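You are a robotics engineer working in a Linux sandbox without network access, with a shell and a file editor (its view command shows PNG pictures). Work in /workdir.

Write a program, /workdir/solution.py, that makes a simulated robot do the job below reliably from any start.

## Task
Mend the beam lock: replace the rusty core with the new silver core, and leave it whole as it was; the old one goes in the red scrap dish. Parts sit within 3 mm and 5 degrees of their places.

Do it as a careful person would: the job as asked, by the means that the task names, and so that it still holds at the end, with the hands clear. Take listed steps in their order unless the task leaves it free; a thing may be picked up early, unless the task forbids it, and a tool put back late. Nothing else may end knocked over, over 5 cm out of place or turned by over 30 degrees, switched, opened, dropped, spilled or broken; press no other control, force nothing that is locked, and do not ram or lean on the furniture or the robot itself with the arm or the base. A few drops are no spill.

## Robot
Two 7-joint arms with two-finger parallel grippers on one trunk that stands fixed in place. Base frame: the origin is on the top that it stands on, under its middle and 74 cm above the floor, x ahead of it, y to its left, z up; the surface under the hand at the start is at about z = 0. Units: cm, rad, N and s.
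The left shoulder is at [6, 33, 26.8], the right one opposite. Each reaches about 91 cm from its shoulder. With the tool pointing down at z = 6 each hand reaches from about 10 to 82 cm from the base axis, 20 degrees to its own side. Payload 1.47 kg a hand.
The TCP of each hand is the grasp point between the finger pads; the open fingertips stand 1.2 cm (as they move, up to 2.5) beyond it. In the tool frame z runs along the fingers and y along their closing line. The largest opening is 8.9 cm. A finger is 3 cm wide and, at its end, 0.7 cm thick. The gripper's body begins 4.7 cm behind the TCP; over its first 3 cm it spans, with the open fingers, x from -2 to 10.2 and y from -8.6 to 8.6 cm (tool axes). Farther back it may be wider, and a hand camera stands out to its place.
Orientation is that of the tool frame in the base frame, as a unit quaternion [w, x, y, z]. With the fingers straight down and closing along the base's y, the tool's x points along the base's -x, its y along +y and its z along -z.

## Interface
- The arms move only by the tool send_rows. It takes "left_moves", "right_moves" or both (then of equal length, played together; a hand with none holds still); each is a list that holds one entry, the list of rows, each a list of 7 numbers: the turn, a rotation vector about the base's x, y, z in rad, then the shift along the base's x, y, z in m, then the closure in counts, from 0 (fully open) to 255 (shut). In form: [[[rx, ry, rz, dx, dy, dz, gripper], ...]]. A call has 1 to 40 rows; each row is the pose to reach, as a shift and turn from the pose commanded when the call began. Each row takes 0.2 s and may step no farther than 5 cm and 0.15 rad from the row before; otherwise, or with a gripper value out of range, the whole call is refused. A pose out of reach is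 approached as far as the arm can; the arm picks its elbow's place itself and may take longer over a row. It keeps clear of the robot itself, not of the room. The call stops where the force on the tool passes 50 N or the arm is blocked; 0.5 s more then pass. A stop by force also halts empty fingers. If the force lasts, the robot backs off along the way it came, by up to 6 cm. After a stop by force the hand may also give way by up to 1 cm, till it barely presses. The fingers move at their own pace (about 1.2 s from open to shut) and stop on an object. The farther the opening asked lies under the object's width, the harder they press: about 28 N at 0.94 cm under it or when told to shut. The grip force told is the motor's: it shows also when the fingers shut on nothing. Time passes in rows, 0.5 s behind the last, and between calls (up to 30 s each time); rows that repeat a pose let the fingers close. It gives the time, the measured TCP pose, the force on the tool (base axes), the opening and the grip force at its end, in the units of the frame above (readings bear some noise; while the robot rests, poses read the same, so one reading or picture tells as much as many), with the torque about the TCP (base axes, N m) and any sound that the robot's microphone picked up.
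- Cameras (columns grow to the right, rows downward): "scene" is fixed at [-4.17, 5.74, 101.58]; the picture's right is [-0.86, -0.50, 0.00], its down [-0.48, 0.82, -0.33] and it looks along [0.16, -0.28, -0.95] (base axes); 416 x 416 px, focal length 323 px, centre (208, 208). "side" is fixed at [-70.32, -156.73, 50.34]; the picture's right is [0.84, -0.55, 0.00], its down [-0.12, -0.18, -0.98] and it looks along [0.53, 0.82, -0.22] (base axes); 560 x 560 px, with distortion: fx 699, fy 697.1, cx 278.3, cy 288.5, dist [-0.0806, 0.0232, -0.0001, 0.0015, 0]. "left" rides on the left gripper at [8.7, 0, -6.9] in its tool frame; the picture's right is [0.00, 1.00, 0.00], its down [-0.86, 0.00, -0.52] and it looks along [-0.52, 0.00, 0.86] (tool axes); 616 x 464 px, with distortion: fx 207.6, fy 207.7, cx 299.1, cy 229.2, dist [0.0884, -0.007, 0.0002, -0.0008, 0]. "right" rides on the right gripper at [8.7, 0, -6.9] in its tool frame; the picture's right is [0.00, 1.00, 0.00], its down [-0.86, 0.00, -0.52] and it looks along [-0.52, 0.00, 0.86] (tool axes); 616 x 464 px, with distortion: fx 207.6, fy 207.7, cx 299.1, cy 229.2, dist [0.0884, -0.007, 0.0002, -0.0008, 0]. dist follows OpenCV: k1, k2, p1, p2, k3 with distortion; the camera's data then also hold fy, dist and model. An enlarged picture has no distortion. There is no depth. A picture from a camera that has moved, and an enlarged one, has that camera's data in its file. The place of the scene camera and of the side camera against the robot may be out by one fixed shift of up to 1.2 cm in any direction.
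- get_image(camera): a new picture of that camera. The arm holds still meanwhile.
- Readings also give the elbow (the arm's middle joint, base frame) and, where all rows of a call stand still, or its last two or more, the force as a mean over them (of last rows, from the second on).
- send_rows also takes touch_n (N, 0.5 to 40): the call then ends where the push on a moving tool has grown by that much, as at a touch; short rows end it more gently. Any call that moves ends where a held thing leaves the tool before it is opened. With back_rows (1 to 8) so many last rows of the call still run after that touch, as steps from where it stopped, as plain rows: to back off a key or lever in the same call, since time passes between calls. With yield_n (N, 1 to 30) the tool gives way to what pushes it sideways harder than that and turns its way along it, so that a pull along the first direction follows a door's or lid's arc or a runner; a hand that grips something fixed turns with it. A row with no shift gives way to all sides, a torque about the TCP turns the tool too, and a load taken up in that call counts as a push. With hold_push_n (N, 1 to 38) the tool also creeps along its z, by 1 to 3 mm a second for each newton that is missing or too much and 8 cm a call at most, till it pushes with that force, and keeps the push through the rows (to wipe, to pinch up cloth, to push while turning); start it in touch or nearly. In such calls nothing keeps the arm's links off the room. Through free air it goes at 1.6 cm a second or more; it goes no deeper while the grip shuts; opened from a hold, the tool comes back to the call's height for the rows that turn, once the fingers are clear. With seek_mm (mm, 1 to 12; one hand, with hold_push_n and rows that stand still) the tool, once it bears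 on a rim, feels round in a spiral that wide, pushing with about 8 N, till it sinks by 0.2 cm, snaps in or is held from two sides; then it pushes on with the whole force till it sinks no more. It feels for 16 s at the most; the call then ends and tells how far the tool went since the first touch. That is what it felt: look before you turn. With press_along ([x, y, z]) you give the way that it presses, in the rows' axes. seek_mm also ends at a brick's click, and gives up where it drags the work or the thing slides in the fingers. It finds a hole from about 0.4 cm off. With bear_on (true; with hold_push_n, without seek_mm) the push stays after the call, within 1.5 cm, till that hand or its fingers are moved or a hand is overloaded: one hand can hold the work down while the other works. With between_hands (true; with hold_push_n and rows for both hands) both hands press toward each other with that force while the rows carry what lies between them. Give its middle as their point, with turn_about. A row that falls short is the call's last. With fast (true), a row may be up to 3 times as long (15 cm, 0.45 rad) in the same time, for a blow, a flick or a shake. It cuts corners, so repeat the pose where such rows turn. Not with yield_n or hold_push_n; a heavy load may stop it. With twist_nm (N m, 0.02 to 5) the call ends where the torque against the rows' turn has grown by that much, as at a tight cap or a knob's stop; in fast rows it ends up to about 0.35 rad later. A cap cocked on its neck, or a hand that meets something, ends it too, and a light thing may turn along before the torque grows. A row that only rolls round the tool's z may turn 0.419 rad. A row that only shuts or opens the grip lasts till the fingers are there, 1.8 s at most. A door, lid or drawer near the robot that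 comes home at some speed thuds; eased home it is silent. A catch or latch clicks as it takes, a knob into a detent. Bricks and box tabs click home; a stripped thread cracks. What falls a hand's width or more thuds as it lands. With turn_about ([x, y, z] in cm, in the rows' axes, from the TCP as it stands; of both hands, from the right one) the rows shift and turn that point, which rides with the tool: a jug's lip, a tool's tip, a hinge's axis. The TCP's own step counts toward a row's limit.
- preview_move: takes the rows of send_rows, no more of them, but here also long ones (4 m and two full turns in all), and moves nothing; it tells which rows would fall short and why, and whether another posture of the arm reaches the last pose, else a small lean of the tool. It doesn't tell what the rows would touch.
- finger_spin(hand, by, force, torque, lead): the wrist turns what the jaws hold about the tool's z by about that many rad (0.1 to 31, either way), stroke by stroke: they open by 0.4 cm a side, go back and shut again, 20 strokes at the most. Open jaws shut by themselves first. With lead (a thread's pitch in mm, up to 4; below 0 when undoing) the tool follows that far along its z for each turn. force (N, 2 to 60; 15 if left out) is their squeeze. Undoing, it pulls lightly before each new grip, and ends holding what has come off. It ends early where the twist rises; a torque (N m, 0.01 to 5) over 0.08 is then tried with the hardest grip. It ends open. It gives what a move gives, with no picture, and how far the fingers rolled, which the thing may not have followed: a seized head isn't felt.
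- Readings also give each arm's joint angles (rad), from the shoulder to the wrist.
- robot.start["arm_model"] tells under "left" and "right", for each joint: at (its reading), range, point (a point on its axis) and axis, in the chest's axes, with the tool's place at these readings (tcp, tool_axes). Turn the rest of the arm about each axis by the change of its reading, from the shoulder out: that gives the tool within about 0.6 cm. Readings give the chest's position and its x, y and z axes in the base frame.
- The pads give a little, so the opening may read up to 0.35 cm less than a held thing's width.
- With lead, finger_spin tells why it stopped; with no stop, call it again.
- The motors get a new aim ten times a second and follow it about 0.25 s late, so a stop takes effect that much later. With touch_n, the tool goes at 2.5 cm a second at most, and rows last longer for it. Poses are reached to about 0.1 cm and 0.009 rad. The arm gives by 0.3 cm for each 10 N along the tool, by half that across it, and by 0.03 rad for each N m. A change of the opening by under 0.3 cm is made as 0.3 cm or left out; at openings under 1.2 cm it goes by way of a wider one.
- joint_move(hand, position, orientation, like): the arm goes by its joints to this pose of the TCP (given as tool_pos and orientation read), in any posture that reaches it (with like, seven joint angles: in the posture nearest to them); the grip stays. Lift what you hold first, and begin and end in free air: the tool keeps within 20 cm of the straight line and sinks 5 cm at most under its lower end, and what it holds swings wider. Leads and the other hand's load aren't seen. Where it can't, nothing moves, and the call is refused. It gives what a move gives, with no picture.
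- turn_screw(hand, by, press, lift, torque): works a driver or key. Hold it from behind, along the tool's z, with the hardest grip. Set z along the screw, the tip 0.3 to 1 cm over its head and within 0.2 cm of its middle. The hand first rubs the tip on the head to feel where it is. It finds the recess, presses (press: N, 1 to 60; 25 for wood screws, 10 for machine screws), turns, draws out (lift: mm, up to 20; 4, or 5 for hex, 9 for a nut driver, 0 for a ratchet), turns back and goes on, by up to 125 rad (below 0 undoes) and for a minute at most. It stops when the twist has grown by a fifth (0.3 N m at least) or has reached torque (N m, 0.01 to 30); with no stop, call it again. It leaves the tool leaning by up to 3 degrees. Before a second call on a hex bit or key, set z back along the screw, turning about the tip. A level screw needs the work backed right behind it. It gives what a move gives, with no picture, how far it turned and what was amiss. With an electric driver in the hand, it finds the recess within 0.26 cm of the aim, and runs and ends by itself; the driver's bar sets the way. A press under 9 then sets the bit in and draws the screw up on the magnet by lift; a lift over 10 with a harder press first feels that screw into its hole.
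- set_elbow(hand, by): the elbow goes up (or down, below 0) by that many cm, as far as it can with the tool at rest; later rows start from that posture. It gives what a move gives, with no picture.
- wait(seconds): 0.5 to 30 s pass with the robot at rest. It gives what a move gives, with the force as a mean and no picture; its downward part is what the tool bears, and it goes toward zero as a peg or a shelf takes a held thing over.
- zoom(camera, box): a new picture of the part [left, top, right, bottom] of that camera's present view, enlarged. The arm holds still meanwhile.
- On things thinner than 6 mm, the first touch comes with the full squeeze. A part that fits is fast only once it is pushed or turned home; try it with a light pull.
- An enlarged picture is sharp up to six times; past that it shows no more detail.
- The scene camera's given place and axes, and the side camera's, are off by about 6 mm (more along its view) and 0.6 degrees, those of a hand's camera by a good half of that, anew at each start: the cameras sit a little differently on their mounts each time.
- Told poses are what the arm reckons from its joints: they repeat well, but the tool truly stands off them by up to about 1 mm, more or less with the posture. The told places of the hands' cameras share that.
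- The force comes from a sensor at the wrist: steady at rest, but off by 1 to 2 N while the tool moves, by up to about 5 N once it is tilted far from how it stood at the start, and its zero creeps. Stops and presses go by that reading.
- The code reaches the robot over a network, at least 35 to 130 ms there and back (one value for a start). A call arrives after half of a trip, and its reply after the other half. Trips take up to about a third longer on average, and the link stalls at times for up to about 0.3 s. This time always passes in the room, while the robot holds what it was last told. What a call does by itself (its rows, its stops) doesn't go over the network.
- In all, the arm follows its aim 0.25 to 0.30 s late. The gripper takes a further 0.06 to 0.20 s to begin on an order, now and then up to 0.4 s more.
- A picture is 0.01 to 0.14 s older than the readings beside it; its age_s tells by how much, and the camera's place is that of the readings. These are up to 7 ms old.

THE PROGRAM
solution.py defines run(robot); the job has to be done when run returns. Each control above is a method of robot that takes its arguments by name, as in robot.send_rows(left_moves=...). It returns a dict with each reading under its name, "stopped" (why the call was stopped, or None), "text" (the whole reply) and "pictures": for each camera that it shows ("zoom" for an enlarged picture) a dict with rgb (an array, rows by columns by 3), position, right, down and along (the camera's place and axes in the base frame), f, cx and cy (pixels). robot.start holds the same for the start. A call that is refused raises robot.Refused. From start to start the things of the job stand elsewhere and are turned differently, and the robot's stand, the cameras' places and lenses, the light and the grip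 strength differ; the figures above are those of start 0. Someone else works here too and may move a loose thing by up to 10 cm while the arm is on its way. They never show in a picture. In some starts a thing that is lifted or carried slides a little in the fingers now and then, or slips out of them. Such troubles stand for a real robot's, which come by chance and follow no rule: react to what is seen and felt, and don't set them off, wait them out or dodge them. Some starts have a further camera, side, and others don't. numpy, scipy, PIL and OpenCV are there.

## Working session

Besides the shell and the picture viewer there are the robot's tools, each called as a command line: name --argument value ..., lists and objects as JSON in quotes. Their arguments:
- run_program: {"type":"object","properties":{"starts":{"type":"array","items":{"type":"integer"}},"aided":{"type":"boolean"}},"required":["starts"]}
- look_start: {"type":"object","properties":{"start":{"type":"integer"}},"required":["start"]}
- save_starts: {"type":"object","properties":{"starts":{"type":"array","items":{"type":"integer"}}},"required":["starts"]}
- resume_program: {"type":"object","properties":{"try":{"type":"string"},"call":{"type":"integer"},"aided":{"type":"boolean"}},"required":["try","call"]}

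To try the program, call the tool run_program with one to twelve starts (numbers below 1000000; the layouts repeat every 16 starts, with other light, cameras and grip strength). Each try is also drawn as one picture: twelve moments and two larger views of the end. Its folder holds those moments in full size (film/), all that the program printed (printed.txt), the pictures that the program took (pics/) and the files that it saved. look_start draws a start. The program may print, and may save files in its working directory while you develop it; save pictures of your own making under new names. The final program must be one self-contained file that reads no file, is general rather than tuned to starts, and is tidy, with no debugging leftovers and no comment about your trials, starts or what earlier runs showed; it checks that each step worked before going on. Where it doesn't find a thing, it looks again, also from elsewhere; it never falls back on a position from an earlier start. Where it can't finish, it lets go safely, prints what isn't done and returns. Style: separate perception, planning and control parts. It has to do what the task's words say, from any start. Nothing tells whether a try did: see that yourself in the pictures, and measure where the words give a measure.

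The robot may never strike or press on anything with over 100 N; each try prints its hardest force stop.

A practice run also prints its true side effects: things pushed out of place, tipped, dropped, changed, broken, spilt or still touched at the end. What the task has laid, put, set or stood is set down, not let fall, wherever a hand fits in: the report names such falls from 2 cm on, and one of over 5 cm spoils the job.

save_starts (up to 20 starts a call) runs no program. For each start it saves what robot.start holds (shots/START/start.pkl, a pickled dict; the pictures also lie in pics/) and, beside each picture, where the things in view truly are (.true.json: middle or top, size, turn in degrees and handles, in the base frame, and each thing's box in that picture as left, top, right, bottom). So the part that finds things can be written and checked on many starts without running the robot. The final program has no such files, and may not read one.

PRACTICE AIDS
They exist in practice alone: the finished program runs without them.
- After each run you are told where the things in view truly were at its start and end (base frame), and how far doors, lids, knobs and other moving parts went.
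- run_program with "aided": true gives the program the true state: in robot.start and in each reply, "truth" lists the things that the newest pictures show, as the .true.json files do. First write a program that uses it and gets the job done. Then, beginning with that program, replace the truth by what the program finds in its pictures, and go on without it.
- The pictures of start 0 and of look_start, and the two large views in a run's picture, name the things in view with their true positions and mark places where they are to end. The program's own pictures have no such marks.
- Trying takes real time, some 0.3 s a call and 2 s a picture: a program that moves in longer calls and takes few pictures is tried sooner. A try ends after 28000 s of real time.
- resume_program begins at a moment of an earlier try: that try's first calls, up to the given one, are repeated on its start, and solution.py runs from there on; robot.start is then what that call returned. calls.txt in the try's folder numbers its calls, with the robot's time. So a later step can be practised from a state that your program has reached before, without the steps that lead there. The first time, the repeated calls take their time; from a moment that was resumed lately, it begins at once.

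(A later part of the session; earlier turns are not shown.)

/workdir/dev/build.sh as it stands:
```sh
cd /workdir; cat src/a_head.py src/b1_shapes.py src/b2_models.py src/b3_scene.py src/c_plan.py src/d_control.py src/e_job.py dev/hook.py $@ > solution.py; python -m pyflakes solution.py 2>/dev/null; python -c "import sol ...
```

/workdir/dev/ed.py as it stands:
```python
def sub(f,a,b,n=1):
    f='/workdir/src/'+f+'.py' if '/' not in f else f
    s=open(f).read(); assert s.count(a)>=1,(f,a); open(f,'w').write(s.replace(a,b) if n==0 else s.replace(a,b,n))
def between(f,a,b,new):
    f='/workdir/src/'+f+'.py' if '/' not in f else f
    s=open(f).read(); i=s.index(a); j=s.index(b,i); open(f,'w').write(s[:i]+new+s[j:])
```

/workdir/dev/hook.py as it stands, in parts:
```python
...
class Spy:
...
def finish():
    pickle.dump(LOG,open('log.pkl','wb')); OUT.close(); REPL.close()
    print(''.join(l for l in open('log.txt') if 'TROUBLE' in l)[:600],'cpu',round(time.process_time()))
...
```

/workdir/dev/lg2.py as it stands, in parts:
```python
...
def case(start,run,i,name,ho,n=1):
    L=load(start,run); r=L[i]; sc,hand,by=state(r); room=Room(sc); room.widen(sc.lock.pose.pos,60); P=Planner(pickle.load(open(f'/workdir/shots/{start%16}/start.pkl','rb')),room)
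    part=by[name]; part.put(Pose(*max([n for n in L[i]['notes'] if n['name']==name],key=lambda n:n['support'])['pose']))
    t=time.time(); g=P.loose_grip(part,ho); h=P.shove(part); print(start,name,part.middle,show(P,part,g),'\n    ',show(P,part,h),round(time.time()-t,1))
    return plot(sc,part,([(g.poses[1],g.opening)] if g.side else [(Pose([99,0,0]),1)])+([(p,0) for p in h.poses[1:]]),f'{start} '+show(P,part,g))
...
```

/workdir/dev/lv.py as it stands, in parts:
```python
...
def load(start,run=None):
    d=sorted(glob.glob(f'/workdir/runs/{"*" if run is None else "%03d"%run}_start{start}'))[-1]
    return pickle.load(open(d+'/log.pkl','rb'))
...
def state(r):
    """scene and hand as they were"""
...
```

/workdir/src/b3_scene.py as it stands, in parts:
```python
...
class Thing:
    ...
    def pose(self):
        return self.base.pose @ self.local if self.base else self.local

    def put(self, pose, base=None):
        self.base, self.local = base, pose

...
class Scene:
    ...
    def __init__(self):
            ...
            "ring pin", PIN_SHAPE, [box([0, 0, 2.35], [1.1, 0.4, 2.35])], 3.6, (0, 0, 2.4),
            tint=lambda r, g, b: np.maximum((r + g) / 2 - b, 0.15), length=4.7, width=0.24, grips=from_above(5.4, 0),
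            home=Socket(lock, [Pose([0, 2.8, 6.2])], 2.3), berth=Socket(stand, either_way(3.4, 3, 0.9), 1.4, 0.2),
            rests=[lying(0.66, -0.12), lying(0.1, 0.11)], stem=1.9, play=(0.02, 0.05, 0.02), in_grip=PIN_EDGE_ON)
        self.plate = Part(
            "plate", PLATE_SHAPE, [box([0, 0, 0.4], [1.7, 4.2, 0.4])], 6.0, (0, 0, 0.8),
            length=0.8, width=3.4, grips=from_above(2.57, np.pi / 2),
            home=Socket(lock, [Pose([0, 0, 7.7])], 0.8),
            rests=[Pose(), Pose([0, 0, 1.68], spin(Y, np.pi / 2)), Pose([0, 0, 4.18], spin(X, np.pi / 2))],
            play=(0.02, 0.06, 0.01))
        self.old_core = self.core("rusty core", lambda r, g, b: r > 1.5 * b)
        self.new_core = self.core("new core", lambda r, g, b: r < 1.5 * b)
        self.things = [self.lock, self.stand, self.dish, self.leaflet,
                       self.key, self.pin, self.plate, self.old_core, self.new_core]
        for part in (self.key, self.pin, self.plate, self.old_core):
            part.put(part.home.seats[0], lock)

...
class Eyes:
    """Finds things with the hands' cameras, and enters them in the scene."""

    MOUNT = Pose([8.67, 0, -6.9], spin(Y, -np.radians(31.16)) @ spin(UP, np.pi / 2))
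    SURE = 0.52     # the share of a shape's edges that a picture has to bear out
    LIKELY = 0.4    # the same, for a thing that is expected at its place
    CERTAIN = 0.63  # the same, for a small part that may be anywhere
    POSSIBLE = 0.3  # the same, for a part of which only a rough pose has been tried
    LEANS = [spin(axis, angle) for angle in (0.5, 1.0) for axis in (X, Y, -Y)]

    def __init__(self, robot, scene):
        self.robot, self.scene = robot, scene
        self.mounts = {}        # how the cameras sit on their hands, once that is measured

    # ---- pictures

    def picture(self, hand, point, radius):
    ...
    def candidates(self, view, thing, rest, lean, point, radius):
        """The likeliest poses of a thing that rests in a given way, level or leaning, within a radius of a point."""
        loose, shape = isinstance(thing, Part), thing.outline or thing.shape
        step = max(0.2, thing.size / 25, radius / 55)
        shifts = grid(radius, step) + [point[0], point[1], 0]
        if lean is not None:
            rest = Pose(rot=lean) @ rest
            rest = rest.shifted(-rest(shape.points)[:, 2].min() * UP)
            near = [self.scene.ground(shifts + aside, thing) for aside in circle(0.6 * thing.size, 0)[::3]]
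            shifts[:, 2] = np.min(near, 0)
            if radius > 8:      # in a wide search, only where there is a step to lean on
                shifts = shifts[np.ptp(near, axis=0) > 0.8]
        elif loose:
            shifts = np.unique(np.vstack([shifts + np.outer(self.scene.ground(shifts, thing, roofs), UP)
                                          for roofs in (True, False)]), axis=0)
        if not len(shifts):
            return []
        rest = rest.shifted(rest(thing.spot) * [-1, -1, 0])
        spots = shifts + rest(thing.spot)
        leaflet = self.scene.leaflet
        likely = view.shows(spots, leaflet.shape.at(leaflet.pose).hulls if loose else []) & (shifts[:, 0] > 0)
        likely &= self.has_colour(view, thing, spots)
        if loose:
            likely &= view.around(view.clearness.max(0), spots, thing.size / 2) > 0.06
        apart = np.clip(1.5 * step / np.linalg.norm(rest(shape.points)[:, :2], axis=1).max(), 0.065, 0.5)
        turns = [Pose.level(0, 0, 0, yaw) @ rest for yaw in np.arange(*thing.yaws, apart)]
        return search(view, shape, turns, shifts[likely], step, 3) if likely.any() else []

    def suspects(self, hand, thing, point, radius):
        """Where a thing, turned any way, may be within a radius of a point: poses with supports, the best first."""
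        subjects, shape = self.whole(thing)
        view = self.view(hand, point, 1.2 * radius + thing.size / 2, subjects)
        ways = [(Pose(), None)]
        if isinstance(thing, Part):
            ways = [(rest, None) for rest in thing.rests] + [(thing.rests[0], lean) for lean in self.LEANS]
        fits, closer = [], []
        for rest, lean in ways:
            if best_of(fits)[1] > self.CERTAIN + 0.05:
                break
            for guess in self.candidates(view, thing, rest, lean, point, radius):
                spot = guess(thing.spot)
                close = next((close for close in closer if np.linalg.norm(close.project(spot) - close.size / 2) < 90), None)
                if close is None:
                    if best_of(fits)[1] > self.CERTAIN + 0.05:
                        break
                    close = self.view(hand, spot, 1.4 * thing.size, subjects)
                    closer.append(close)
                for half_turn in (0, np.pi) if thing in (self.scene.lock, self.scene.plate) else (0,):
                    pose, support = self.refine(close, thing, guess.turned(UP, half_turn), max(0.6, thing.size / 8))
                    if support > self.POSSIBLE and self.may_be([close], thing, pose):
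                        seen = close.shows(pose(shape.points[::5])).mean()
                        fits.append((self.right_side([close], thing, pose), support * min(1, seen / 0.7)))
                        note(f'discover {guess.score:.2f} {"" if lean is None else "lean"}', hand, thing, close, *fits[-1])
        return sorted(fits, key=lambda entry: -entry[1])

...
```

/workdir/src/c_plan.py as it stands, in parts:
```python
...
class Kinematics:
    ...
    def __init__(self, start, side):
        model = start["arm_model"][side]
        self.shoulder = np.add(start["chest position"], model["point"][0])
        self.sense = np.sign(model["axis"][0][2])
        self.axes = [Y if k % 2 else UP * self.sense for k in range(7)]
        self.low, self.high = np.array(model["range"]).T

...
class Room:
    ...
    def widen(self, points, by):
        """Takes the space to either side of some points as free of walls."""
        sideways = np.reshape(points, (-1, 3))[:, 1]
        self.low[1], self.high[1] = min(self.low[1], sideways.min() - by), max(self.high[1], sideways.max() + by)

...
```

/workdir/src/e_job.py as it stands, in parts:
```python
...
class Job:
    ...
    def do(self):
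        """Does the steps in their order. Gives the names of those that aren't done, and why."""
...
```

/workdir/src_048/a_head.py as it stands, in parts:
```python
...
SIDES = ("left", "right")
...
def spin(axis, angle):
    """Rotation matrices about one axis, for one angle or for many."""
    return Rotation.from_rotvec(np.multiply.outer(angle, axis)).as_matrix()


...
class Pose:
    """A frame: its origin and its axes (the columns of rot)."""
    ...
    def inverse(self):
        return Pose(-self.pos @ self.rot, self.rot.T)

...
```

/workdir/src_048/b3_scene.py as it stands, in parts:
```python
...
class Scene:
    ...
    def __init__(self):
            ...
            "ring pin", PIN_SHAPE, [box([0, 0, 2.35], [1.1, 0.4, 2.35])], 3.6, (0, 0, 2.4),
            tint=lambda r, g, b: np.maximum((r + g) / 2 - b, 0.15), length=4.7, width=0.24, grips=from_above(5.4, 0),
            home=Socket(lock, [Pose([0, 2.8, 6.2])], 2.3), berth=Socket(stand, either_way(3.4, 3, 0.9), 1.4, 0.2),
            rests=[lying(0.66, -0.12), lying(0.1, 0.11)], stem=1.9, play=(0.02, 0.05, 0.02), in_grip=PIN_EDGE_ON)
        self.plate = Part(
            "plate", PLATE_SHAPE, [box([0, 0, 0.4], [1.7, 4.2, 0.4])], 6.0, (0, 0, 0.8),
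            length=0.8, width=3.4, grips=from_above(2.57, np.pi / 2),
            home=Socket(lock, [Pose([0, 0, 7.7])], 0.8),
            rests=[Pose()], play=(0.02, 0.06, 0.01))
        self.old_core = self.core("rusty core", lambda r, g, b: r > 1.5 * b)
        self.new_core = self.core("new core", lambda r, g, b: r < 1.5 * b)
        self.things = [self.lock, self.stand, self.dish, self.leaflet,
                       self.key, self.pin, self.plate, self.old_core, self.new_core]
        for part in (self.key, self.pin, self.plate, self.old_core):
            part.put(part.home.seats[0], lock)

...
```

View /workdir/dev/m.png

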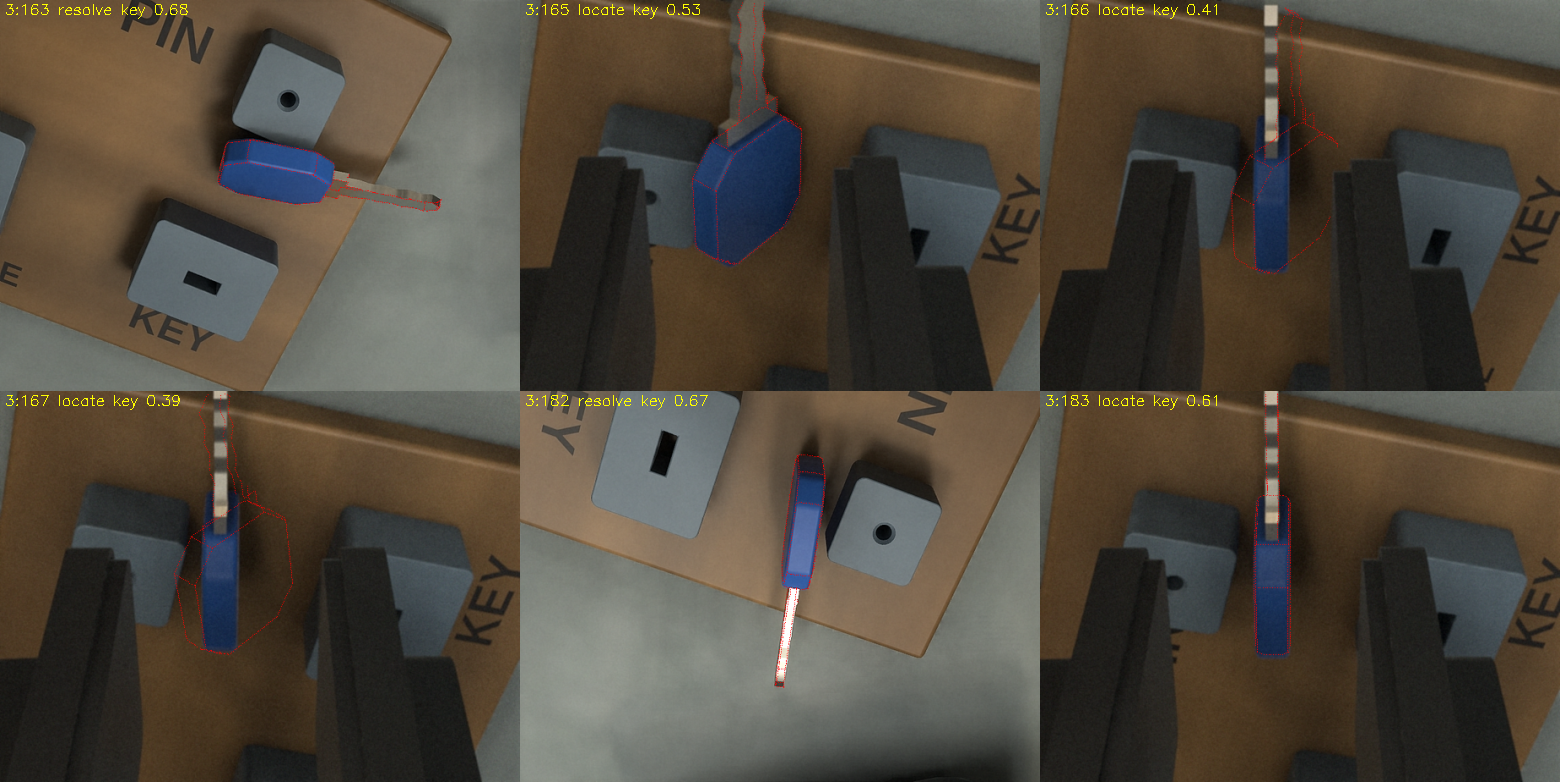

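```bash
cd /workdir; sed -n 209,218p runs/048_start307/calls.txt | cut -c1-160; sed -n 212,215p runs/048_start307/replies.txt | cut -c1-200; cat > dev/exp_res.py <<'E'

# resumes a try with the scene as it was logged at a view
import base64
def run(robot):
    old=pickle.loads(base64.b64decode(STATE)); st=dict(old['start'])
    print([k for k in robot.start if 'left' not in k and 'right' not in k])
    st.update({k:v for k,v in robot.start.items() if k!='pictures'})
    st.update({k:v for k,v in robot.wait(seconds=0.5).items() if k!='pictures'})
    st['pictures']={s:robot.get_image(camera=s)['pictures'][s] for s in SIDES}
    spy=Spy(robot); spy.start=st
    try:
        job=Job(spy); by={t.name:t for t in job.scene.things}
        for t in job.scene.things:
            p,b=old['scene'].get(t.name,(None,None)); t.put(p and Pose(*p),by.get(b))
        job.eyes.mounts={s:Pose(*m) for s,m in old['mounts'].items()}
        job.room.widen(job.scene.lock.pose.pos,60)
        by[old['lost']].trace=np.array(old['trace']); by[old['lost']].fallen=True
        steps=job.steps()[old['first']:old['last']]; job.steps=lambda:steps
        print(job.do())
    finally: finish()
E
cat > dev/mk_res.py <<'E'
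from lv import *
import base64
start,run,i,lost,first,last=int(sys.argv[1]),int(sys.argv[2]),int(sys.argv[3]),sys.argv[4],int(sys.argv[5]),int(sys.argv[6])
L=load(start,run); r=L[i]; st=pickle.load(open(f'/workdir/shots/{start%16}/start.pkl','rb'))
mounts={}
for q in L[:i+1]:
    m=Pose(*q['hands'][q['side']][0]).inverse()@Pose(*q['camera']); mounts[q['side']]=(m.pos,m.rot)
old=dict(start={k:st[k] for k in ('arm_model','chest position')},scene=r['scene'],mounts=mounts,lost=lost,trace=r['point'],first=first,last=last)
open('/workdir/dev/state.py','w').write('\nSTATE='+repr(base64.b64encode(pickle.dumps(old)))+'\n')
print(r['point'],r['scene'].keys())
E
cd dev; python mk_res.py 307 48 38 plate 3 7; cd ..; sh dev/build.sh dev/state.py dev/exp_res.py; grep -n "picture\b" src/b3_scene.py | head
```

```text
209 285.4 s joint_move
210 286.7 s joint_move
211 288.0 s joint_move
212 289.3 s joint_move
213 290.6 s joint_move
214 293.0 s send_rows
215 295.7 s send_rows
216 295.8 s preview_move
217 296.8 s send_rows
218 296.9 s zoom
212 joint_move t=289.3 left_tool_pos=[32.74, -4.16, 16.64] left_orientation=[0.074, 0.241, 0.934, -0.254] left_force=[0.7, -1.5, -0.1] left_moment=[0.22, 0.06, -0.06] left_grip_width=3.4 left_grip_for
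213 joint_move t=290.6 stopped=stopped (left hand): the held thing left the tool; the commanded pose is now the measured one left_tool_pos=[29.82, 6.17, 18.16] left_orientation=[-0.059, 0.183, 0.965, 
214 send_rows t=293.0 left_tool_pos=[29.74, 6.13, 18.14] left_orientation=[-0.059, 0.185, 0.965, -0.177] left_force=[0.3, -0.8, 0.5] left_mean force=[0.29, -0.69, 0.4] left_moment=[0.12, 0.0, -0.05] l
215 send_rows t=295.7 left_tool_pos=[29.3, 5.32, 26.01] left_orientation=[0.001, 0.001, 1.0, 0.001] left_force=[0.1, -0.3, 0.2] left_moment=[0.03, 0.0, -0.01] left_grip_width=7.47 left_grip_force=0.2 
[29.36  5.35  0.  ] dict_keys(['beam lock', 'stand', 'scrap dish', 'leaflet', 'key', 'ring pin', 'rusty core', 'new core'])
206:    SURE = 0.52     # the share of a shape's edges that a picture has to bear out
218:    def picture(self, hand, point, radius):
219:        """An enlarged picture of what lies within a radius of a point, and the tool's pose with it."""
228:        picture = self.robot.zoom(camera=hand.side, box=corners)["pictures"]["zoom"]
229:        axes = Rotation.from_matrix(np.c_[picture["right"], picture["down"], picture["along"]]).as_matrix()
230:        return picture, Pose(hand.pose.pos, axes @ self.MOUNT.rot.T)
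234:        picture, tool = self.picture(hand, point, radius)
239:        return View(picture, tool @ self.mounts[hand.side], [hull for shape in shapes for hull in shape.hulls], tint)
245:        return [(View(self.picture(hand, hand.pose(tip), 3.2)[0], self.MOUNT), finger_lines(hand.opening))
```

resume_program --try "048_start307" --call 214 --aided true

```text
start 307: the program ran to its end; ended at 756 s after 309 calls; force stops 0; side effects: none; picture: runs/050_start307/film.png
truly, at the start (base frame, cm): carrier beam middle [23.5, -13.8, 4.2], turned -81.0 degrees; new silver core middle [26.5, 28.1, 0.9], turned -83.0 degrees; retaining plate middle [23.5, -13.8, 8.1], turned -81.0 degrees; ring pin middle [26.3, -13.4, 8.5], turned -81.0 degrees; blue key middle [23.5, -13.8, 8.8], turned -81.0 degrees; rusty core middle [23.5, -13.8, 6.9], turned -81.0 degrees; scrap dish top [17.3, -47.2, 0.4], turned -112.0 degrees; beam lock leaflet middle [43.8, -11.5, 13.3], turned -88.0 degrees; red scrap dish middle [17.3, -47.2, 1.5], turned -112.0 degrees; green t-shirt middle [31.3, -74.7, 4.1], its own corners (two of the hem, then the upper outer ends) [[44.4, -74.8, 0.3], [29.7, -77.1, 0.2], [40.9, -64.2, 0.1], [39.8, -81.4, 0.1]], the middle of its top edge [18.2, -72.1, 0.8], 13% lying open; core stand middle [20.5, 18.2, 1.2], turned -114.0 degrees
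truly, at the end (base frame, cm): carrier beam middle [23.5, -13.8, 4.2], turned -81.0 degrees; new silver core middle [23.5, -13.8, 6.9], turned -82.0 degrees; retaining plate middle [23.5, -13.8, 8.1], turned -82.0 degrees; ring pin middle [21.8, 13.7, 3.2], turned -115.0 degrees; blue key middle [17.1, 15.6, 3.5], turned -114.0 degrees; rusty core middle [17.2, -47.3, 2.0], turned 166.0 degrees; scrap dish top [17.3, -47.2, 0.4], turned -112.0 degrees; beam lock leaflet middle [43.8, -11.5, 13.3], turned -88.0 degrees; core stand middle [20.5, 18.1, 1.2], turned -114.0 degrees; red scrap dish middle [17.3, -47.2, 1.5], turned -112.0 degrees
['stopped', 'text', 't', 'chest position', 'chest axes', 'truth', 'pictures', 'arm_model']
([], None)
 cpu 83
```

```bash
cd /workdir; grep -v "letters\|STOP\|by joints" runs/050_start307/log.txt | cut -c1-130 | awk '!/discover/ || $0 ~ / 0\.[5-9][0-9]* err/' | head -50
```

```text
take the plate off
   [3] discover 0.65  l plate 0.54 err [-8.81 -3.6   2.35] yaw -4.2 tilt 92.0/90
   [3] discover 0.65  l plate 0.51 err [-8.81 -3.53  2.47] yaw 169.2 tilt 92.4/90
   [3] discover 0.75  l plate 0.58 err [-10.39  -2.82   5.18] yaw 121.8 tilt 88.2/90
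   [3] discover 0.75  l plate 0.63 err [-10.39  -2.84   5.13] yaw -58.4 tilt 88.1/90
   [4] discover 0.73  l plate 0.7 err [ 0.    0.15 -0.27] yaw -0.2 tilt 90.0/90
   [4] discover 0.73  l plate 0.71 err [ 0.01  0.15 -0.28] yaw 179.7 tilt 89.9/90
   [1] discover 0.68  l plate 0.63 err [-10.31  -2.38   5.11] yaw -58.2 tilt 89.5/90
   [1] discover 0.68  l plate 0.63 err [-10.31  -2.37   5.15] yaw 121.8 tilt 89.6/90
   [5] resolve l plate 0.71 err [ 0.01  0.12 -0.06] yaw 179.8 tilt 89.6/90
   [6] resolve l plate 0.71 err [ 0.01  0.12 -0.06] yaw 179.8 tilt 89.6/90
   [7] locate r plate 0.73 err [-0.08  0.11 -0.03] yaw -0.3 tilt 90.7/90
  pick right -0.1 [ 0.01 -0.25] skew -0.4 lean -1.0 4.39 Hold.BODY
   closing [-0.03 -0.01 -0.01] None
   width 3.4
  bare 0.0 8
  set down plate [-0.03  0.04 -0.78]
   [10] discover 0.88  r plate 0.66 err [ 0.11  0.3  -0.35] yaw 12.3 tilt 89.6/90
   [10] discover 0.88  r plate 0.67 err [ 0.1   0.29 -0.33] yaw -173.6 tilt 89.8/90
   [10] discover 0.76  r plate 0.66 err [ 0.12  0.27 -0.31] yaw -171.0 tilt 89.8/90
   [10] discover 0.76  r plate 0.66 err [ 0.12  0.28 -0.33] yaw 13.6 tilt 89.6/90
   [10] discover 0.59  r plate 0.67 err [ 0.12  0.27 -0.31] yaw -169.3 tilt 89.8/90
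   [10] discover 0.59  r plate 0.66 err [ 0.12  0.28 -0.33] yaw 17.8 tilt 89.6/90
   [10] discover 0.61  r plate 0.58 err [-1.35 -1.2   2.43] yaw -0.0 tilt 89.8/90
   [10] discover 0.61  r plate 0.58 err [-1.35 -1.2   2.38] yaw 179.9 tilt 89.8/90
   [11] discover 0.58  r plate 0.59 err [-1.57 -1.46  2.45] yaw 0.1 tilt 89.9/90
   [11] discover 0.58  r plate 0.61 err [-1.45 -1.33  2.49] yaw -179.8 tilt 89.9/90
   [10] discover 0.53  r plate 0.52 err [0.12 0.33 2.47] yaw -179.9 tilt 89.8/90
   [13] resolve l plate 0.53 err [-0.19  0.06 -0.33] yaw 50.5 tilt 90.6/90
   [14] resolve l plate 0.53 err [-0.19  0.06 -0.33] yaw 50.5 tilt 90.6/90
put the rusty core in the scrap dish
   [15] locate r beam lock 0.68 err [-0.13 -0.05] yaw -0.5 tilt 0.0/0
   closing [ 0.02 -0.   -0.05] None
   width 1.48
  pulled rusty core right [-0.1 -0.4 -0.6] pop
   [16] locate r scrap dish 0.71 err [-0.13  0.1 ] yaw 179.5 tilt 0.0/0
  set down rusty core [ 0.04  0.   -0.07]
   [18] discover 0.96  r rusty core 0.81 err [-0.01  0.23 -0.02] yaw 38.8 tilt 0.9/0
   [20] resolve r rusty core 0.7 err [-0.02  0.02 -0.44] yaw 27.6 tilt 0.9/0
   [21] resolve r rusty core 0.7 err [-0.02  0.02 -0.44] yaw 27.6 tilt 0.9/0
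   [22] locate r scrap dish 0.69 err [ 0.01 -0.1 ] yaw 178.2 tilt 0.0/0
fit the new core
   [23] locate r new core 0.54 err [-0.23 -0.03 -0.03] yaw -178.8 tilt 82.0/81
  pick right 0.89 [-1.51 -0.22] skew 0.0 lean -1.0 2.22 Hold.END
   closing [-0.01  0.01 -0.03] None
   width 1.26
   [24] offer l new core 0.75 err [ 0.06  0.16 -0.01] yaw 179.9 tilt 48.8/49
  both [ 0.4 -0.2 -0.4] [ 0.6 -1.9 -0.3]
   [25] hold l new core 0.73 err [0.04 0.17 0.01] yaw 179.9 tilt 48.7/49
   slid [-0.    0.   -0.01] [-0.  0.  0.]
```

```bash
cd /workdir; grep -v "letters\|STOP\|by joints" runs/050_start307/log.txt | cut -c1-130 | awk '!/discover/ || $0 ~ / 0\.[6-9][0-9]* err/' | sed -n '/fit the plate/,$p' | head -40; cd dev; python lv.py 307: 3 1 7 8n 9n 10 13 14 5
```

```text
fit the plate
   [30] locate l plate 0.65 err [ 0.03  0.28 -0.49] yaw -175.8 tilt 89.6/90
  pick left -0.02 [0.08 0.08] skew 1.0 lean -1.0 1.81 Hold.BODY
   closing [-0.02 -0.   -0.01] None
   width 0.78
  bare 0.0 31
  set down plate [ 0.03  0.01 -0.61]
   [33] discover 0.84  l plate 0.75 err [-0.09  0.09 -0.02] yaw 0.8 tilt 0.1/0
   [33] discover 0.84  l plate 0.65 err [-0.1   0.08 -0.01] yaw 0.8 tilt 180.0/0
   [33] discover 0.73  l plate 0.65 err [-0.1   0.08 -0.01] yaw 0.8 tilt 180.0/0
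   [33] discover 0.73  l plate 0.75 err [-0.09  0.09 -0.02] yaw 0.8 tilt 0.1/0
   [33] discover 0.61  l plate 0.75 err [-0.09  0.09 -0.02] yaw 0.8 tilt 0.1/0
   [33] discover 0.61  l plate 0.65 err [-0.1   0.08 -0.01] yaw 0.8 tilt 180.0/0
   [34] locate l plate 0.84 err [-0.12  0.05 -0.  ] yaw 0.6 tilt 0.4/0
   closing [ 0.01 -0.05 -0.05] None
   width 3.4
  pulled plate left [-0.3  0.4 -0.7] 
   [35] locate l beam lock 0.77 err [-0.03  0.08] yaw -0.4 tilt 0.0/0
   [36] hold l plate 0.71 err [-0.04  0.01  0.03] yaw 0.4 tilt 0.7/0
   slid [-0.02  0.01 -0.06] [-0.    0.01 -0.  ]
   touch [-0.3 -0.6  1.1] 1.01
   press [-0.9  0.5  5.2] 1.0 
  insert plate 14 [0. 0.] 0 0.21 
   press [-0.5  3.6 18.6] 0.87 
   touch [0.  0.2 0.4] 0.67
   press [-0.6  0.8  6.2] 0.66 
   press [-0.7  2.4 22.1] 0.54 snap
   [37] locate l beam lock 0.82 err [-0.05  0.08] yaw -0.4 tilt 0.0/0
   [38] seat l plate 0.85 err [-0.08  0.07  0.09] yaw 0.5 tilt 0.4/0
  seated 0.08 0.01 snap
```

View /workdir/dev/m.png

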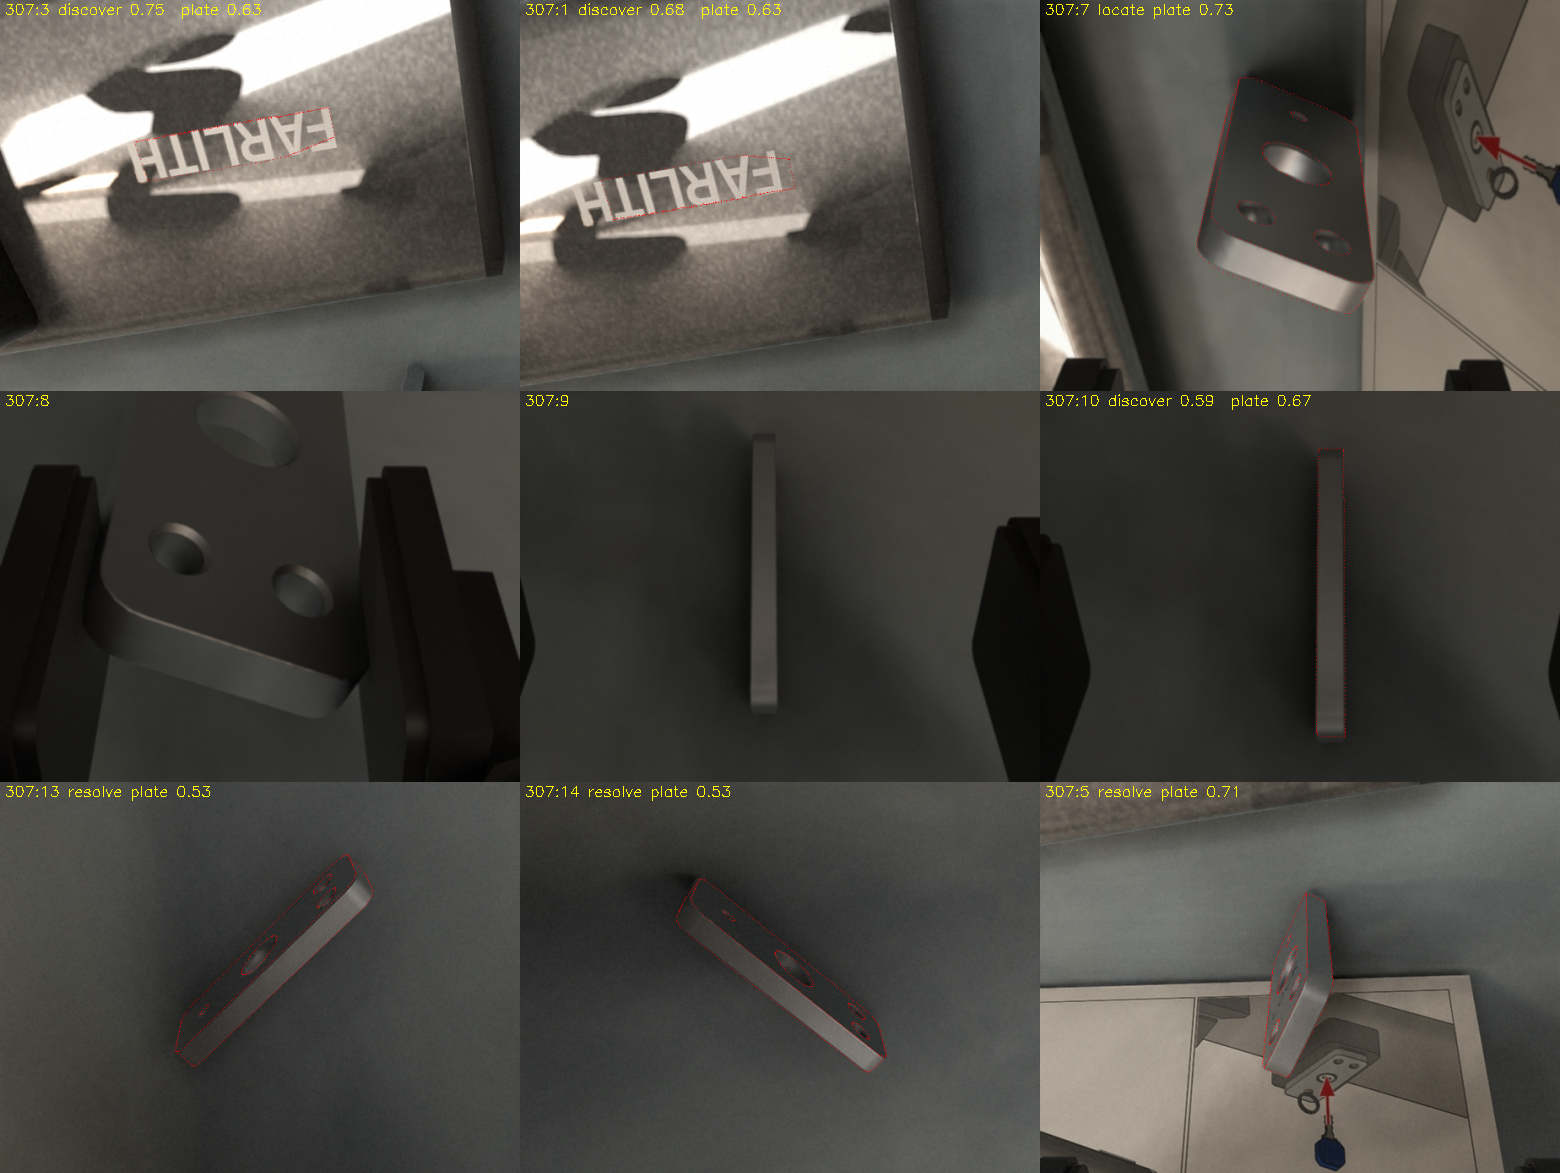

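```bash
cd /workdir/dev; python - <<'E'
from ed import *
sub('b3_scene','''            rests=[Pose(), Pose([0, 0, 1.68], spin(Y, np.pi / 2)), Pose([0, 0, 4.18], spin(X, np.pi / 2))],
            play=''','''            rests=[Pose()], play=''')
sub('b3_scene','''    LEANS = [spin(axis, angle) for angle in (0.5, 1.0) for axis in (X, Y, -Y)]''','''    NARROW = 8      # the radius up to which a search also tries unlikely poses''')
sub('b3_scene','''            if radius > 8:      # in a wide search, only where there is a step to lean on''','''            if radius > self.NARROW:    # then only where there is a step to lean on''')
sub('b3_scene','''            ways = [(rest, None) for rest in thing.rests] + [(thing.rests[0], lean) for lean in self.LEANS]''','''            leans = itertools.product((0.5,) if radius > self.NARROW else (0.5, 1.0, np.pi / 2), (X, Y, -Y))
            ways = [(rest, None) for rest in thing.rests] + [(thing.rests[0], spin(axis, angle)) for angle, axis in leans]''')
E
cd ..; sh dev/build.sh dev/drop2.py
```

```text
(no output)
```

run_program --starts '[17,20,23,26,31]' --aided true

```text
start 17: the program ran to its end; ended at 1422 s after 1002 calls; force stops 1, the hardest at 52 N; side effects: none; picture: runs/051_start17/film.png
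truly, at the start (base frame, cm): carrier beam middle [20.5, 17.7, 4.2], turned -96.0 degrees; new silver core middle [25.8, 54.3, 0.9], turned -13.0 degrees; retaining plate middle [20.5, 17.7, 8.1], turned -96.0 degrees; ring pin middle [23.3, 17.4, 8.5], turned -96.0 degrees; blue key middle [20.5, 17.7, 8.8], turned -96.0 degrees; rusty core middle [20.5, 17.7, 6.9], turned -96.0 degrees; scrap dish top [12.8, -15.1, 0.4], turned -87.0 degrees; beam lock leaflet middle [41.9, 21.6, 13.3], turned -83.0 degrees; core stand middle [19.8, 46.5, 1.2], turned -88.0 degrees
truly, at the end (base frame, cm): carrier beam middle [20.5, 17.6, 4.2], turned -96.0 degrees; new silver core middle [20.5, 17.6, 6.9], turned -96.0 degrees; retaining plate middle [20.5, 17.6, 8.1], turned -96.0 degrees; blue key middle [22.6, 39.0, 0.3], turned -98.0 degrees; rusty core middle [12.8, -15.0, 2.0], turned 87.0 degrees; scrap dish top [12.8, -15.1, 0.4], turned -87.0 degrees; beam lock leaflet middle [41.9, 21.6, 13.3], turned -83.0 degrees; green t-shirt middle [31.3, -44.7, 4.1], its own corners (two of the hem, then the upper outer ends) [[44.4, -44.8, 0.3], [29.7, -47.1, 0.2], [41.0, -34.2, 0.1], [39.8, -51.4, 0.1]], the middle of its top edge [18.3, -42.1, 0.8], 13% lying open
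Stopped because the key is not where it was. Not done: fit the key; take the hands away.
  TROUBLE the key left the fingers
  TROUBLE the plate left the fingers
  TROUBLE the ring pin left the fingers
  TROUBLE the key is not where it was
  TROUBLE the left arm finds no way to [23. 40.  3.]
  TROUBLE the key is not where it was
  TROUBLE the fingers missed the key
  TROUBLE the fingers missed the key
  TROUBLE the fingers missed the key
  TROUBLE the key is not where it was
  TROUBLE the fingers missed the key
  TROUBLE the fingers missed the key
  TROUBLE the key is not where it was
  TROUBLE the key is not where it was
  TROUBLE the key is not where it was
  TROUBLE the key is n cpu 252

start 20: the program ran to its end; ended at 829 s after 588 calls; force stops 0; side effects: none; picture: runs/051_start20/film.png
truly, at the start (base frame, cm): carrier beam middle [13.6, -2.7, 4.2], turned -84.0 degrees; new silver core middle [24.5, 26.8, 1.8], turned -15.0 degrees; retaining plate middle [13.6, -2.7, 8.1], turned -84.0 degrees; ring pin middle [16.4, -2.5, 8.5], turned -84.0 degrees; blue key middle [13.6, -2.7, 8.8], turned -84.0 degrees; rusty core middle [13.6, -2.7, 6.9], turned -84.0 degrees; scrap dish top [18.8, -36.3, 0.4], turned -77.0 degrees; beam lock leaflet middle [43.6, -1.8, 13.3], turned -75.0 degrees; core stand middle [20.9, 28.7, 1.2], turned -95.0 degrees
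truly, at the end (base frame, cm): carrier beam middle [13.6, -2.7, 4.2], turned -84.0 degrees; new silver core middle [13.6, -2.7, 6.9], turned 96.0 degrees; retaining plate middle [13.6, -2.7, 8.1], turned -84.0 degrees; ring pin middle [16.4, -2.4, 8.5], turned 95.0 degrees; blue key middle [13.6, -2.7, 8.8], turned -84.0 degrees; rusty core middle [18.8, -36.2, 2.0], turned -151.0 degrees; scrap dish top [18.8, -36.3, 0.4], turned -77.0 degrees
The new core is in the lock, the lock is whole again, and the rusty core is in the scrap dish.
  TROUBLE the rusty core left the fingers
  TROUBLE the ring pin left the fingers
 cpu 90

start 23: the program ran to its end; ended at 959 s after 688 calls; force stops 0; side effects: none; picture: runs/051_start23/film.png
truly, at the start (base frame, cm): carrier beam middle [23.0, -14.8, 4.2], turned -90.0 degrees; new silver core middle [19.4, 20.5, 1.8], turned -18.0 degrees; retaining plate middle [23.0, -14.8, 8.1], turned -90.0 degrees; ring pin middle [25.8, -14.8, 8.5], turned -90.0 degrees; blue key middle [23.0, -14.8, 8.8], turned -90.0 degrees; rusty core middle [23.0, -14.8, 6.9], turned -90.0 degrees; scrap dish top [17.1, -46.2, 0.4], turned -80.0 degrees; beam lock leaflet middle [45.7, -17.7, 13.3], turned -94.0 degrees; green t-shirt middle [31.3, -74.7, 4.1], its own corners (two of the hem, then the upper outer ends) [[44.4, -74.8, 0.3], [29.7, -77.1, 0.2], [41.0, -64.2, 0.1], [39.8, -81.4, 0.1]], the middle of its top edge [18.3, -72.1, 0.8], 13% lying open; red scrap dish middle [17.1, -46.2, 1.5], turned -80.0 degrees
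truly, at the end (base frame, cm): carrier beam middle [23.0, -14.8, 4.2], turned -90.0 degrees; new silver core middle [23.0, -14.8, 6.9], turned 89.0 degrees; retaining plate middle [23.0, -14.8, 8.1], turned -90.0 degrees; ring pin middle [25.8, -14.8, 8.5], turned -90.0 degrees; blue key middle [6.3, 0.2, 0.3], turned 173.0 degrees; rusty core middle [17.1, -46.1, 2.0], turned 97.0 degrees; scrap dish top [17.1, -46.2, 0.4], turned -80.0 degrees; beam lock leaflet middle [45.7, -17.7, 13.3], turned -94.0 degrees
Stopped because no hand gets at the key. Not done: fit the key; take the hands away.
  TROUBLE the rusty core left the fingers
  TROUBLE the new core left the fingers
  TROUBLE the plate left the fingers
  TROUBLE the plate left the fingers
  TROUBLE the key left the fingers
  TROUBLE no hand gets at the key
  TROUBLE no hand gets at the key
  TROUBLE no hand gets at the key
  TROUBLE no hand gets at the key
  TROUBLE no hand gets at the key
  TROUBLE no hand gets at the key
  TROUBLE no hand gets at the key
  TROUBLE no hand gets at the key
  TROUBLE no hand gets at the key
  TROUBLE no hand gets at the key
  TROUBLE no hand gets at the key
  TROUBLE no hand gets at the key
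  cpu 130

start 26: the program ran to its end; ended at 813 s after 613 calls; force stops 0; side effects: none; picture: runs/051_start26/film.png
truly, at the start (base frame, cm): carrier beam middle [22.2, 16.9, 4.2], turned -95.0 degrees; new silver core middle [18.6, 56.1, 0.8], turned 100.0 degrees; retaining plate middle [22.2, 16.9, 8.1], turned -95.0 degrees; ring pin middle [25.0, 16.7, 8.5], turned -95.0 degrees; blue key middle [22.2, 16.9, 8.8], turned -95.0 degrees; rusty core middle [22.2, 16.9, 6.9], turned -95.0 degrees; scrap dish top [13.2, -16.5, 0.4], turned -75.0 degrees; beam lock leaflet middle [43.7, 11.4, 13.3], turned -96.0 degrees; core stand middle [19.3, 48.6, 1.2], turned -83.0 degrees
truly, at the end (base frame, cm): carrier beam middle [22.2, 17.0, 4.2], turned -95.0 degrees; new silver core middle [22.2, 17.0, 6.9], turned 85.0 degrees; retaining plate middle [22.2, 17.0, 8.1], turned -95.0 degrees; ring pin middle [25.0, 16.7, 8.5], turned -95.0 degrees; blue key middle [22.2, 16.9, 8.8], turned -97.0 degrees; rusty core middle [13.1, -16.4, 2.0], turned -79.0 degrees; scrap dish top [13.2, -16.5, 0.4], turned -75.0 degrees; beam lock leaflet middle [43.7, 11.4, 13.3], turned -96.0 degrees; green t-shirt middle [31.3, -44.7, 4.1], its own corners (two of the hem, then the upper outer ends) [[44.4, -44.8, 0.3], [29.7, -47.1, 0.2], [41.0, -34.2, 0.1], [39.8, -51.4, 0.1]], the middle of its top edge [18.3, -42.1, 0.8], 13% lying open
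The new core is in the lock, the lock is whole again, and the rusty core is in the scrap dish.
  TROUBLE the rusty core left the fingers
 cpu 93

start 31: the program ran to its end; ended at 1085 s after 729 calls; force stops 0; side effects: none; picture: runs/051_start31/film.png
truly, at the start (base frame, cm): carrier beam middle [18.4, 6.0, 4.2], turned -77.0 degrees; new silver core middle [19.2, 43.4, 1.8], turned -32.0 degrees; retaining plate middle [18.4, 6.0, 8.1], turned -77.0 degrees; ring pin middle [21.1, 6.6, 8.5], turned -77.0 degrees; blue key middle [18.4, 6.0, 8.8], turned -77.0 degrees; scrap dish top [20.5, -27.7, 0.4], turned -71.0 degrees; beam lock leaflet middle [43.7, 10.8, 13.3], turned -103.0 degrees; core stand middle [18.7, 37.2, 1.2], turned -82.0 degrees
truly, at the end (base frame, cm): carrier beam middle [18.3, 6.1, 4.2], turned -77.0 degrees; new silver core middle [18.3, 6.1, 6.9], turned 104.0 degrees; retaining plate middle [18.3, 6.1, 8.1], turned -77.0 degrees; ring pin middle [21.1, 6.7, 8.5], turned 104.0 degrees; blue key middle [18.3, 6.1, 8.8], turned 103.0 degrees; rusty core middle [20.7, -27.7, 2.0], turned -147.0 degrees; scrap dish top [20.5, -27.7, 0.4], turned -71.0 degrees; beam lock leaflet middle [43.7, 10.8, 13.3], turned -103.0 degrees
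The new core is in the lock, the lock is whole again, and the rusty core is in the scrap dish.
  TROUBLE the new core left the fingers
  TROUBLE the ring pin left the fingers
 cpu 184
```

```bash
cd /workdir; grep -v "letters\|STOP\|by joints" runs/051_start17/log.txt | cut -c1-140 | awk '!/discover/ || $0 ~ / 0\.[6-9][0-9]* err/' | sed -n '/fit the key/,$p' | grep -v discover | head -90
```

```text
fit the key
   [78] locate l key 0.18 err [0.38 1.35 0.02] yaw -170.5 tilt 88.9/90
  TROUBLE the key is not where it was
   [81] locate l key 0.66 err [0.02 0.03 0.03] yaw 179.7 tilt 90.0/90
  pick left -3.63 [-3.26  2.26] skew 0.99 lean -0.96 0 None
   shoved [-0.01  0.02  2.13] [-5.12  1.41  2.13]
  TROUBLE the left arm finds no way to [23. 40.  3.]
   [84] locate l key 0.15 err [0.02 0.36 0.02] yaw 179.5 tilt 89.8/90
  TROUBLE the key is not where it was
   [85] locate l beam lock 0.8 err [-0.03  0.07] yaw 0.2 tilt 0.0/0
   [88] locate l key 0.67 err [0.05 0.03 0.05] yaw 180.0 tilt 89.6/90
  pick left -3.7 [0.95 1.52] skew 0.98 lean -1.0 5.58 Hold.BODY
   closing [-0.01  0.    0.28] stopped in row 12 (left hand): the force on the tool changed by as much as was asked; the commanded pose now 
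   grasp 0.0 0.5 5.34
   [89] locate l key 0.68 err [0.01 0.06 0.07] yaw 179.9 tilt 89.8/90
  TROUBLE the fingers missed the key
   [90] locate l key 0.64 err [-0.02  0.02  0.07] yaw 179.8 tilt 89.8/90
  pick left -3.97 [-0.01  0.  ] skew 1.0 lean -1.0 6.28 Hold.BODY
   rows stopped in row 2 (left hand): the force on the tool passed its limit at 52 N (the readings are from after the stop); the commanded p
   closing [ 0.02 -0.    2.46] stopped in row 4 (left hand): the force on the tool changed by as much as was asked; the commanded pose now l
   [91] locate l key 0.63 err [-0.03 -0.    0.07] yaw 180.0 tilt 89.6/90
  TROUBLE the fingers missed the key
   [92] locate l key 0.65 err [-0.02  0.01  0.06] yaw 179.9 tilt 89.9/90
  pick left -3.45 [0.13 0.99] skew 1.0 lean -1.0 6.28 Hold.BODY
   closing [-0.03 -0.01  1.91] stopped in row 6 (left hand): the force on the tool changed by as much as was asked; the commanded pose now l
   [93] locate l key 0.65 err [-0.03  0.    0.06] yaw 179.9 tilt 89.9/90
  TROUBLE the fingers missed the key
   [94] locate l key 0.18 err [0.08 0.82 0.05] yaw -179.3 tilt 90.2/90
  TROUBLE the key is not where it was
   [95] locate l beam lock 0.77 err [-0.04  0.12] yaw 0.2 tilt 0.0/0
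   [98] locate l key 0.68 err [0.08 0.02 0.05] yaw 179.1 tilt 90.9/90
  pick left -4.01 [0.15 0.99] skew 1.0 lean -1.0 6.29 Hold.BODY
   closing [ 0.01 -0.02  2.01] stopped in row 6 (left hand): the force on the tool changed by as much as was asked; the commanded pose now l
   [99] locate l key 0.66 err [0.06 0.02 0.07] yaw 179.3 tilt 90.6/90
  TROUBLE the fingers missed the key
   [100] locate l key 0.62 err [0.   0.02 0.06] yaw 179.2 tilt 90.8/90
  pick left -4.07 [-3.04  0.61] skew 0.93 lean -0.94 0 None
   shoved [ 0.05 -0.04  0.55] [-5.25 -0.03  0.55]
   [101] locate l beam lock 0.7 err [0.01 0.05] yaw 0.2 tilt 0.0/0
   [104] locate l key 0.65 err [ 0.05 -0.02  0.04] yaw 179.4 tilt 90.5/90
  pick left -4.85 [-0.01  0.  ] skew 1.0 lean -1.0 6.29 Hold.BODY
   closing [0.07 0.04 2.58] stopped in row 4 (left hand): the force on the tool changed by as much as was asked; the commanded pose now lies
   [105] locate l key 0.64 err [0.05 0.   0.07] yaw 179.5 tilt 90.1/90
  TROUBLE the fingers missed the key
   [106] locate l key 0.22 err [0.06 0.04 0.07] yaw 176.6 tilt 89.9/90
  TROUBLE the key is not where it was
   [107] locate l beam lock 0.81 err [-0.   -0.02] yaw 0.2 tilt 0.0/0
   [111] resolve l key 0.71 err [ 0.06 -0.02 -0.01] yaw 179.7 tilt 94.5/90
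   [112] resolve l key 0.71 err [ 0.06 -0.02 -0.01] yaw 179.7 tilt 94.5/90
   [113] locate l key 0.65 err [0.07 0.   0.05] yaw 179.1 tilt 91.0/90
  pick left -3.81 [-3.45  1.57] skew 0.99 lean -1.0 0 None
   shoved [ 0.02 -0.04  2.39] [-2.68  0.7   2.39]
   [114] locate l beam lock 0.67 err [ 0.05 -0.05] yaw 0.2 tilt 0.0/0
   [117] locate l key 0.16 err [0.15 0.78 0.01] yaw -179.2 tilt 89.3/90
  TROUBLE the key is not where it was
   [118] locate l beam lock 0.8 err [-0.02  0.  ] yaw 0.1 tilt 0.0/0
   change [23.09 39.53  1.21] 11.92 0.31
   change [16.53 50.48  1.47] 9.9 0.18
   change [16.38 42.82  1.7 ] 7.21 0.27
   change [25.82 47.58  0.97] 5.42 0.2
   change [25.72 52.93  0.85] 2.1 0.09
   change [43.63 -8.92  0.6 ] 0.51 0.01
   change [ 31.27 -40.85   0.6 ] 0.45 0.0
   [130] locate l key 0.61 err [-0.02 -0.02  0.05] yaw 179.4 tilt 90.5/90
  pick left -4.77 [-3.03  0.65] skew 0.93 lean -0.94 0 None
   shoved [-0.02 -0.06  0.62] [-5.32  0.03  0.62]
   [131] locate r beam lock 0.78 err [ 0.03 -0.  ] yaw 0.1 tilt 0.0/0
   [134] locate l key 0.21 err [0.04 0.65 0.01] yaw 178.7 tilt 90.2/90
  TROUBLE the key is not where it was
   [135] locate l beam lock 0.78 err [-0.03  0.05] yaw 0.2 tilt 0.0/0
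   [138] locate l key 0.18 err [0.08 0.77 0.01] yaw 178.5 tilt 88.7/90
  TROUBLE the key is not where it was
   [139] locate l beam lock 0.78 err [-0.04  0.05] yaw 0.2 tilt 0.0/0
   [142] locate l key 0.2 err [0.08 0.8  0.02] yaw -178.6 tilt 90.4/90
  TROUBLE the key is not where it was
   [143] locate l beam lock 0.78 err [-0.03  0.02] yaw 0.1 tilt 0.0/0
   [146] locate l key 0.19 err [0.02 0.53 0.  ] yaw 166.4 tilt 90.2/90
  TROUBLE the key is not where it was
```

```bash
cd /workdir; grep -v "letters\|STOP\|by joints" runs/051_start23/log.txt | cut -c1-140 | awk '!/discover/ || $0 ~ / 0\.[6-9][0-9]* err/' | sed -n '/fit the key/,$p' | head -30
```

```text
fit the key
   [79] locate r stand 0.86 err [0.03 0.14] yaw -0.1 tilt 0.0/0
   [80] seat r key 0.68 err [0.   0.02 0.  ] yaw -0.5 tilt 8.0/7
   closing [-0.   -0.07  0.04] None
   width 0.59
  pulled key right [0.8 0.2 0.2] 
   [81] hold r key 0.66 err [0.02 0.06 0.05] yaw -0.7 tilt 0.7/0
   slid [ 0.05 -0.    0.  ] [-0.    0.01  0.  ]
DROP key [21.09, -7.71, 18.48]
   rows left the tool []
  TROUBLE the key left the fingers
   change [ 5.35 -0.69  0.6 ] 11.33 0.15
   change [15.88 11.47  1.74] 5.78 0.13
   change [23.59 12.25  0.85] 5.53 0.13
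   change [ 0.29 -6.22  0.6 ] 4.09 0.13
   change [ -3.33 -12.31   0.6 ] 2.85 0.08
   change [22.92 19.66  0.86] 2.31 0.06
   change [12.23 18.48  1.34] 2.26 0.06
   change [-2.43  3.48  0.6 ] 1.25 0.03
   [92] discover 0.85  l key 0.76 err [-0.05 -0.15  0.02] yaw -179.7 tilt 89.2/90
   [92] discover 0.71  l key 0.76 err [-0.05 -0.15  0.02] yaw -179.7 tilt 89.2/90
  TROUBLE no hand gets at the key
  TROUBLE no hand gets at the key
  TROUBLE no hand gets at the key
  TROUBLE no hand gets at the key
  TROUBLE no hand gets at the key
  TROUBLE no hand gets at the key
  TROUBLE no hand gets at the key
  TROUBLE no hand gets at the key
  TROUBLE no hand gets at the key
```

```bash
cd /workdir/dev; python lv.py 17: 78n 79n 81 84n 90 110n 23: 91n 92 82n
```

```text
(no output)
```

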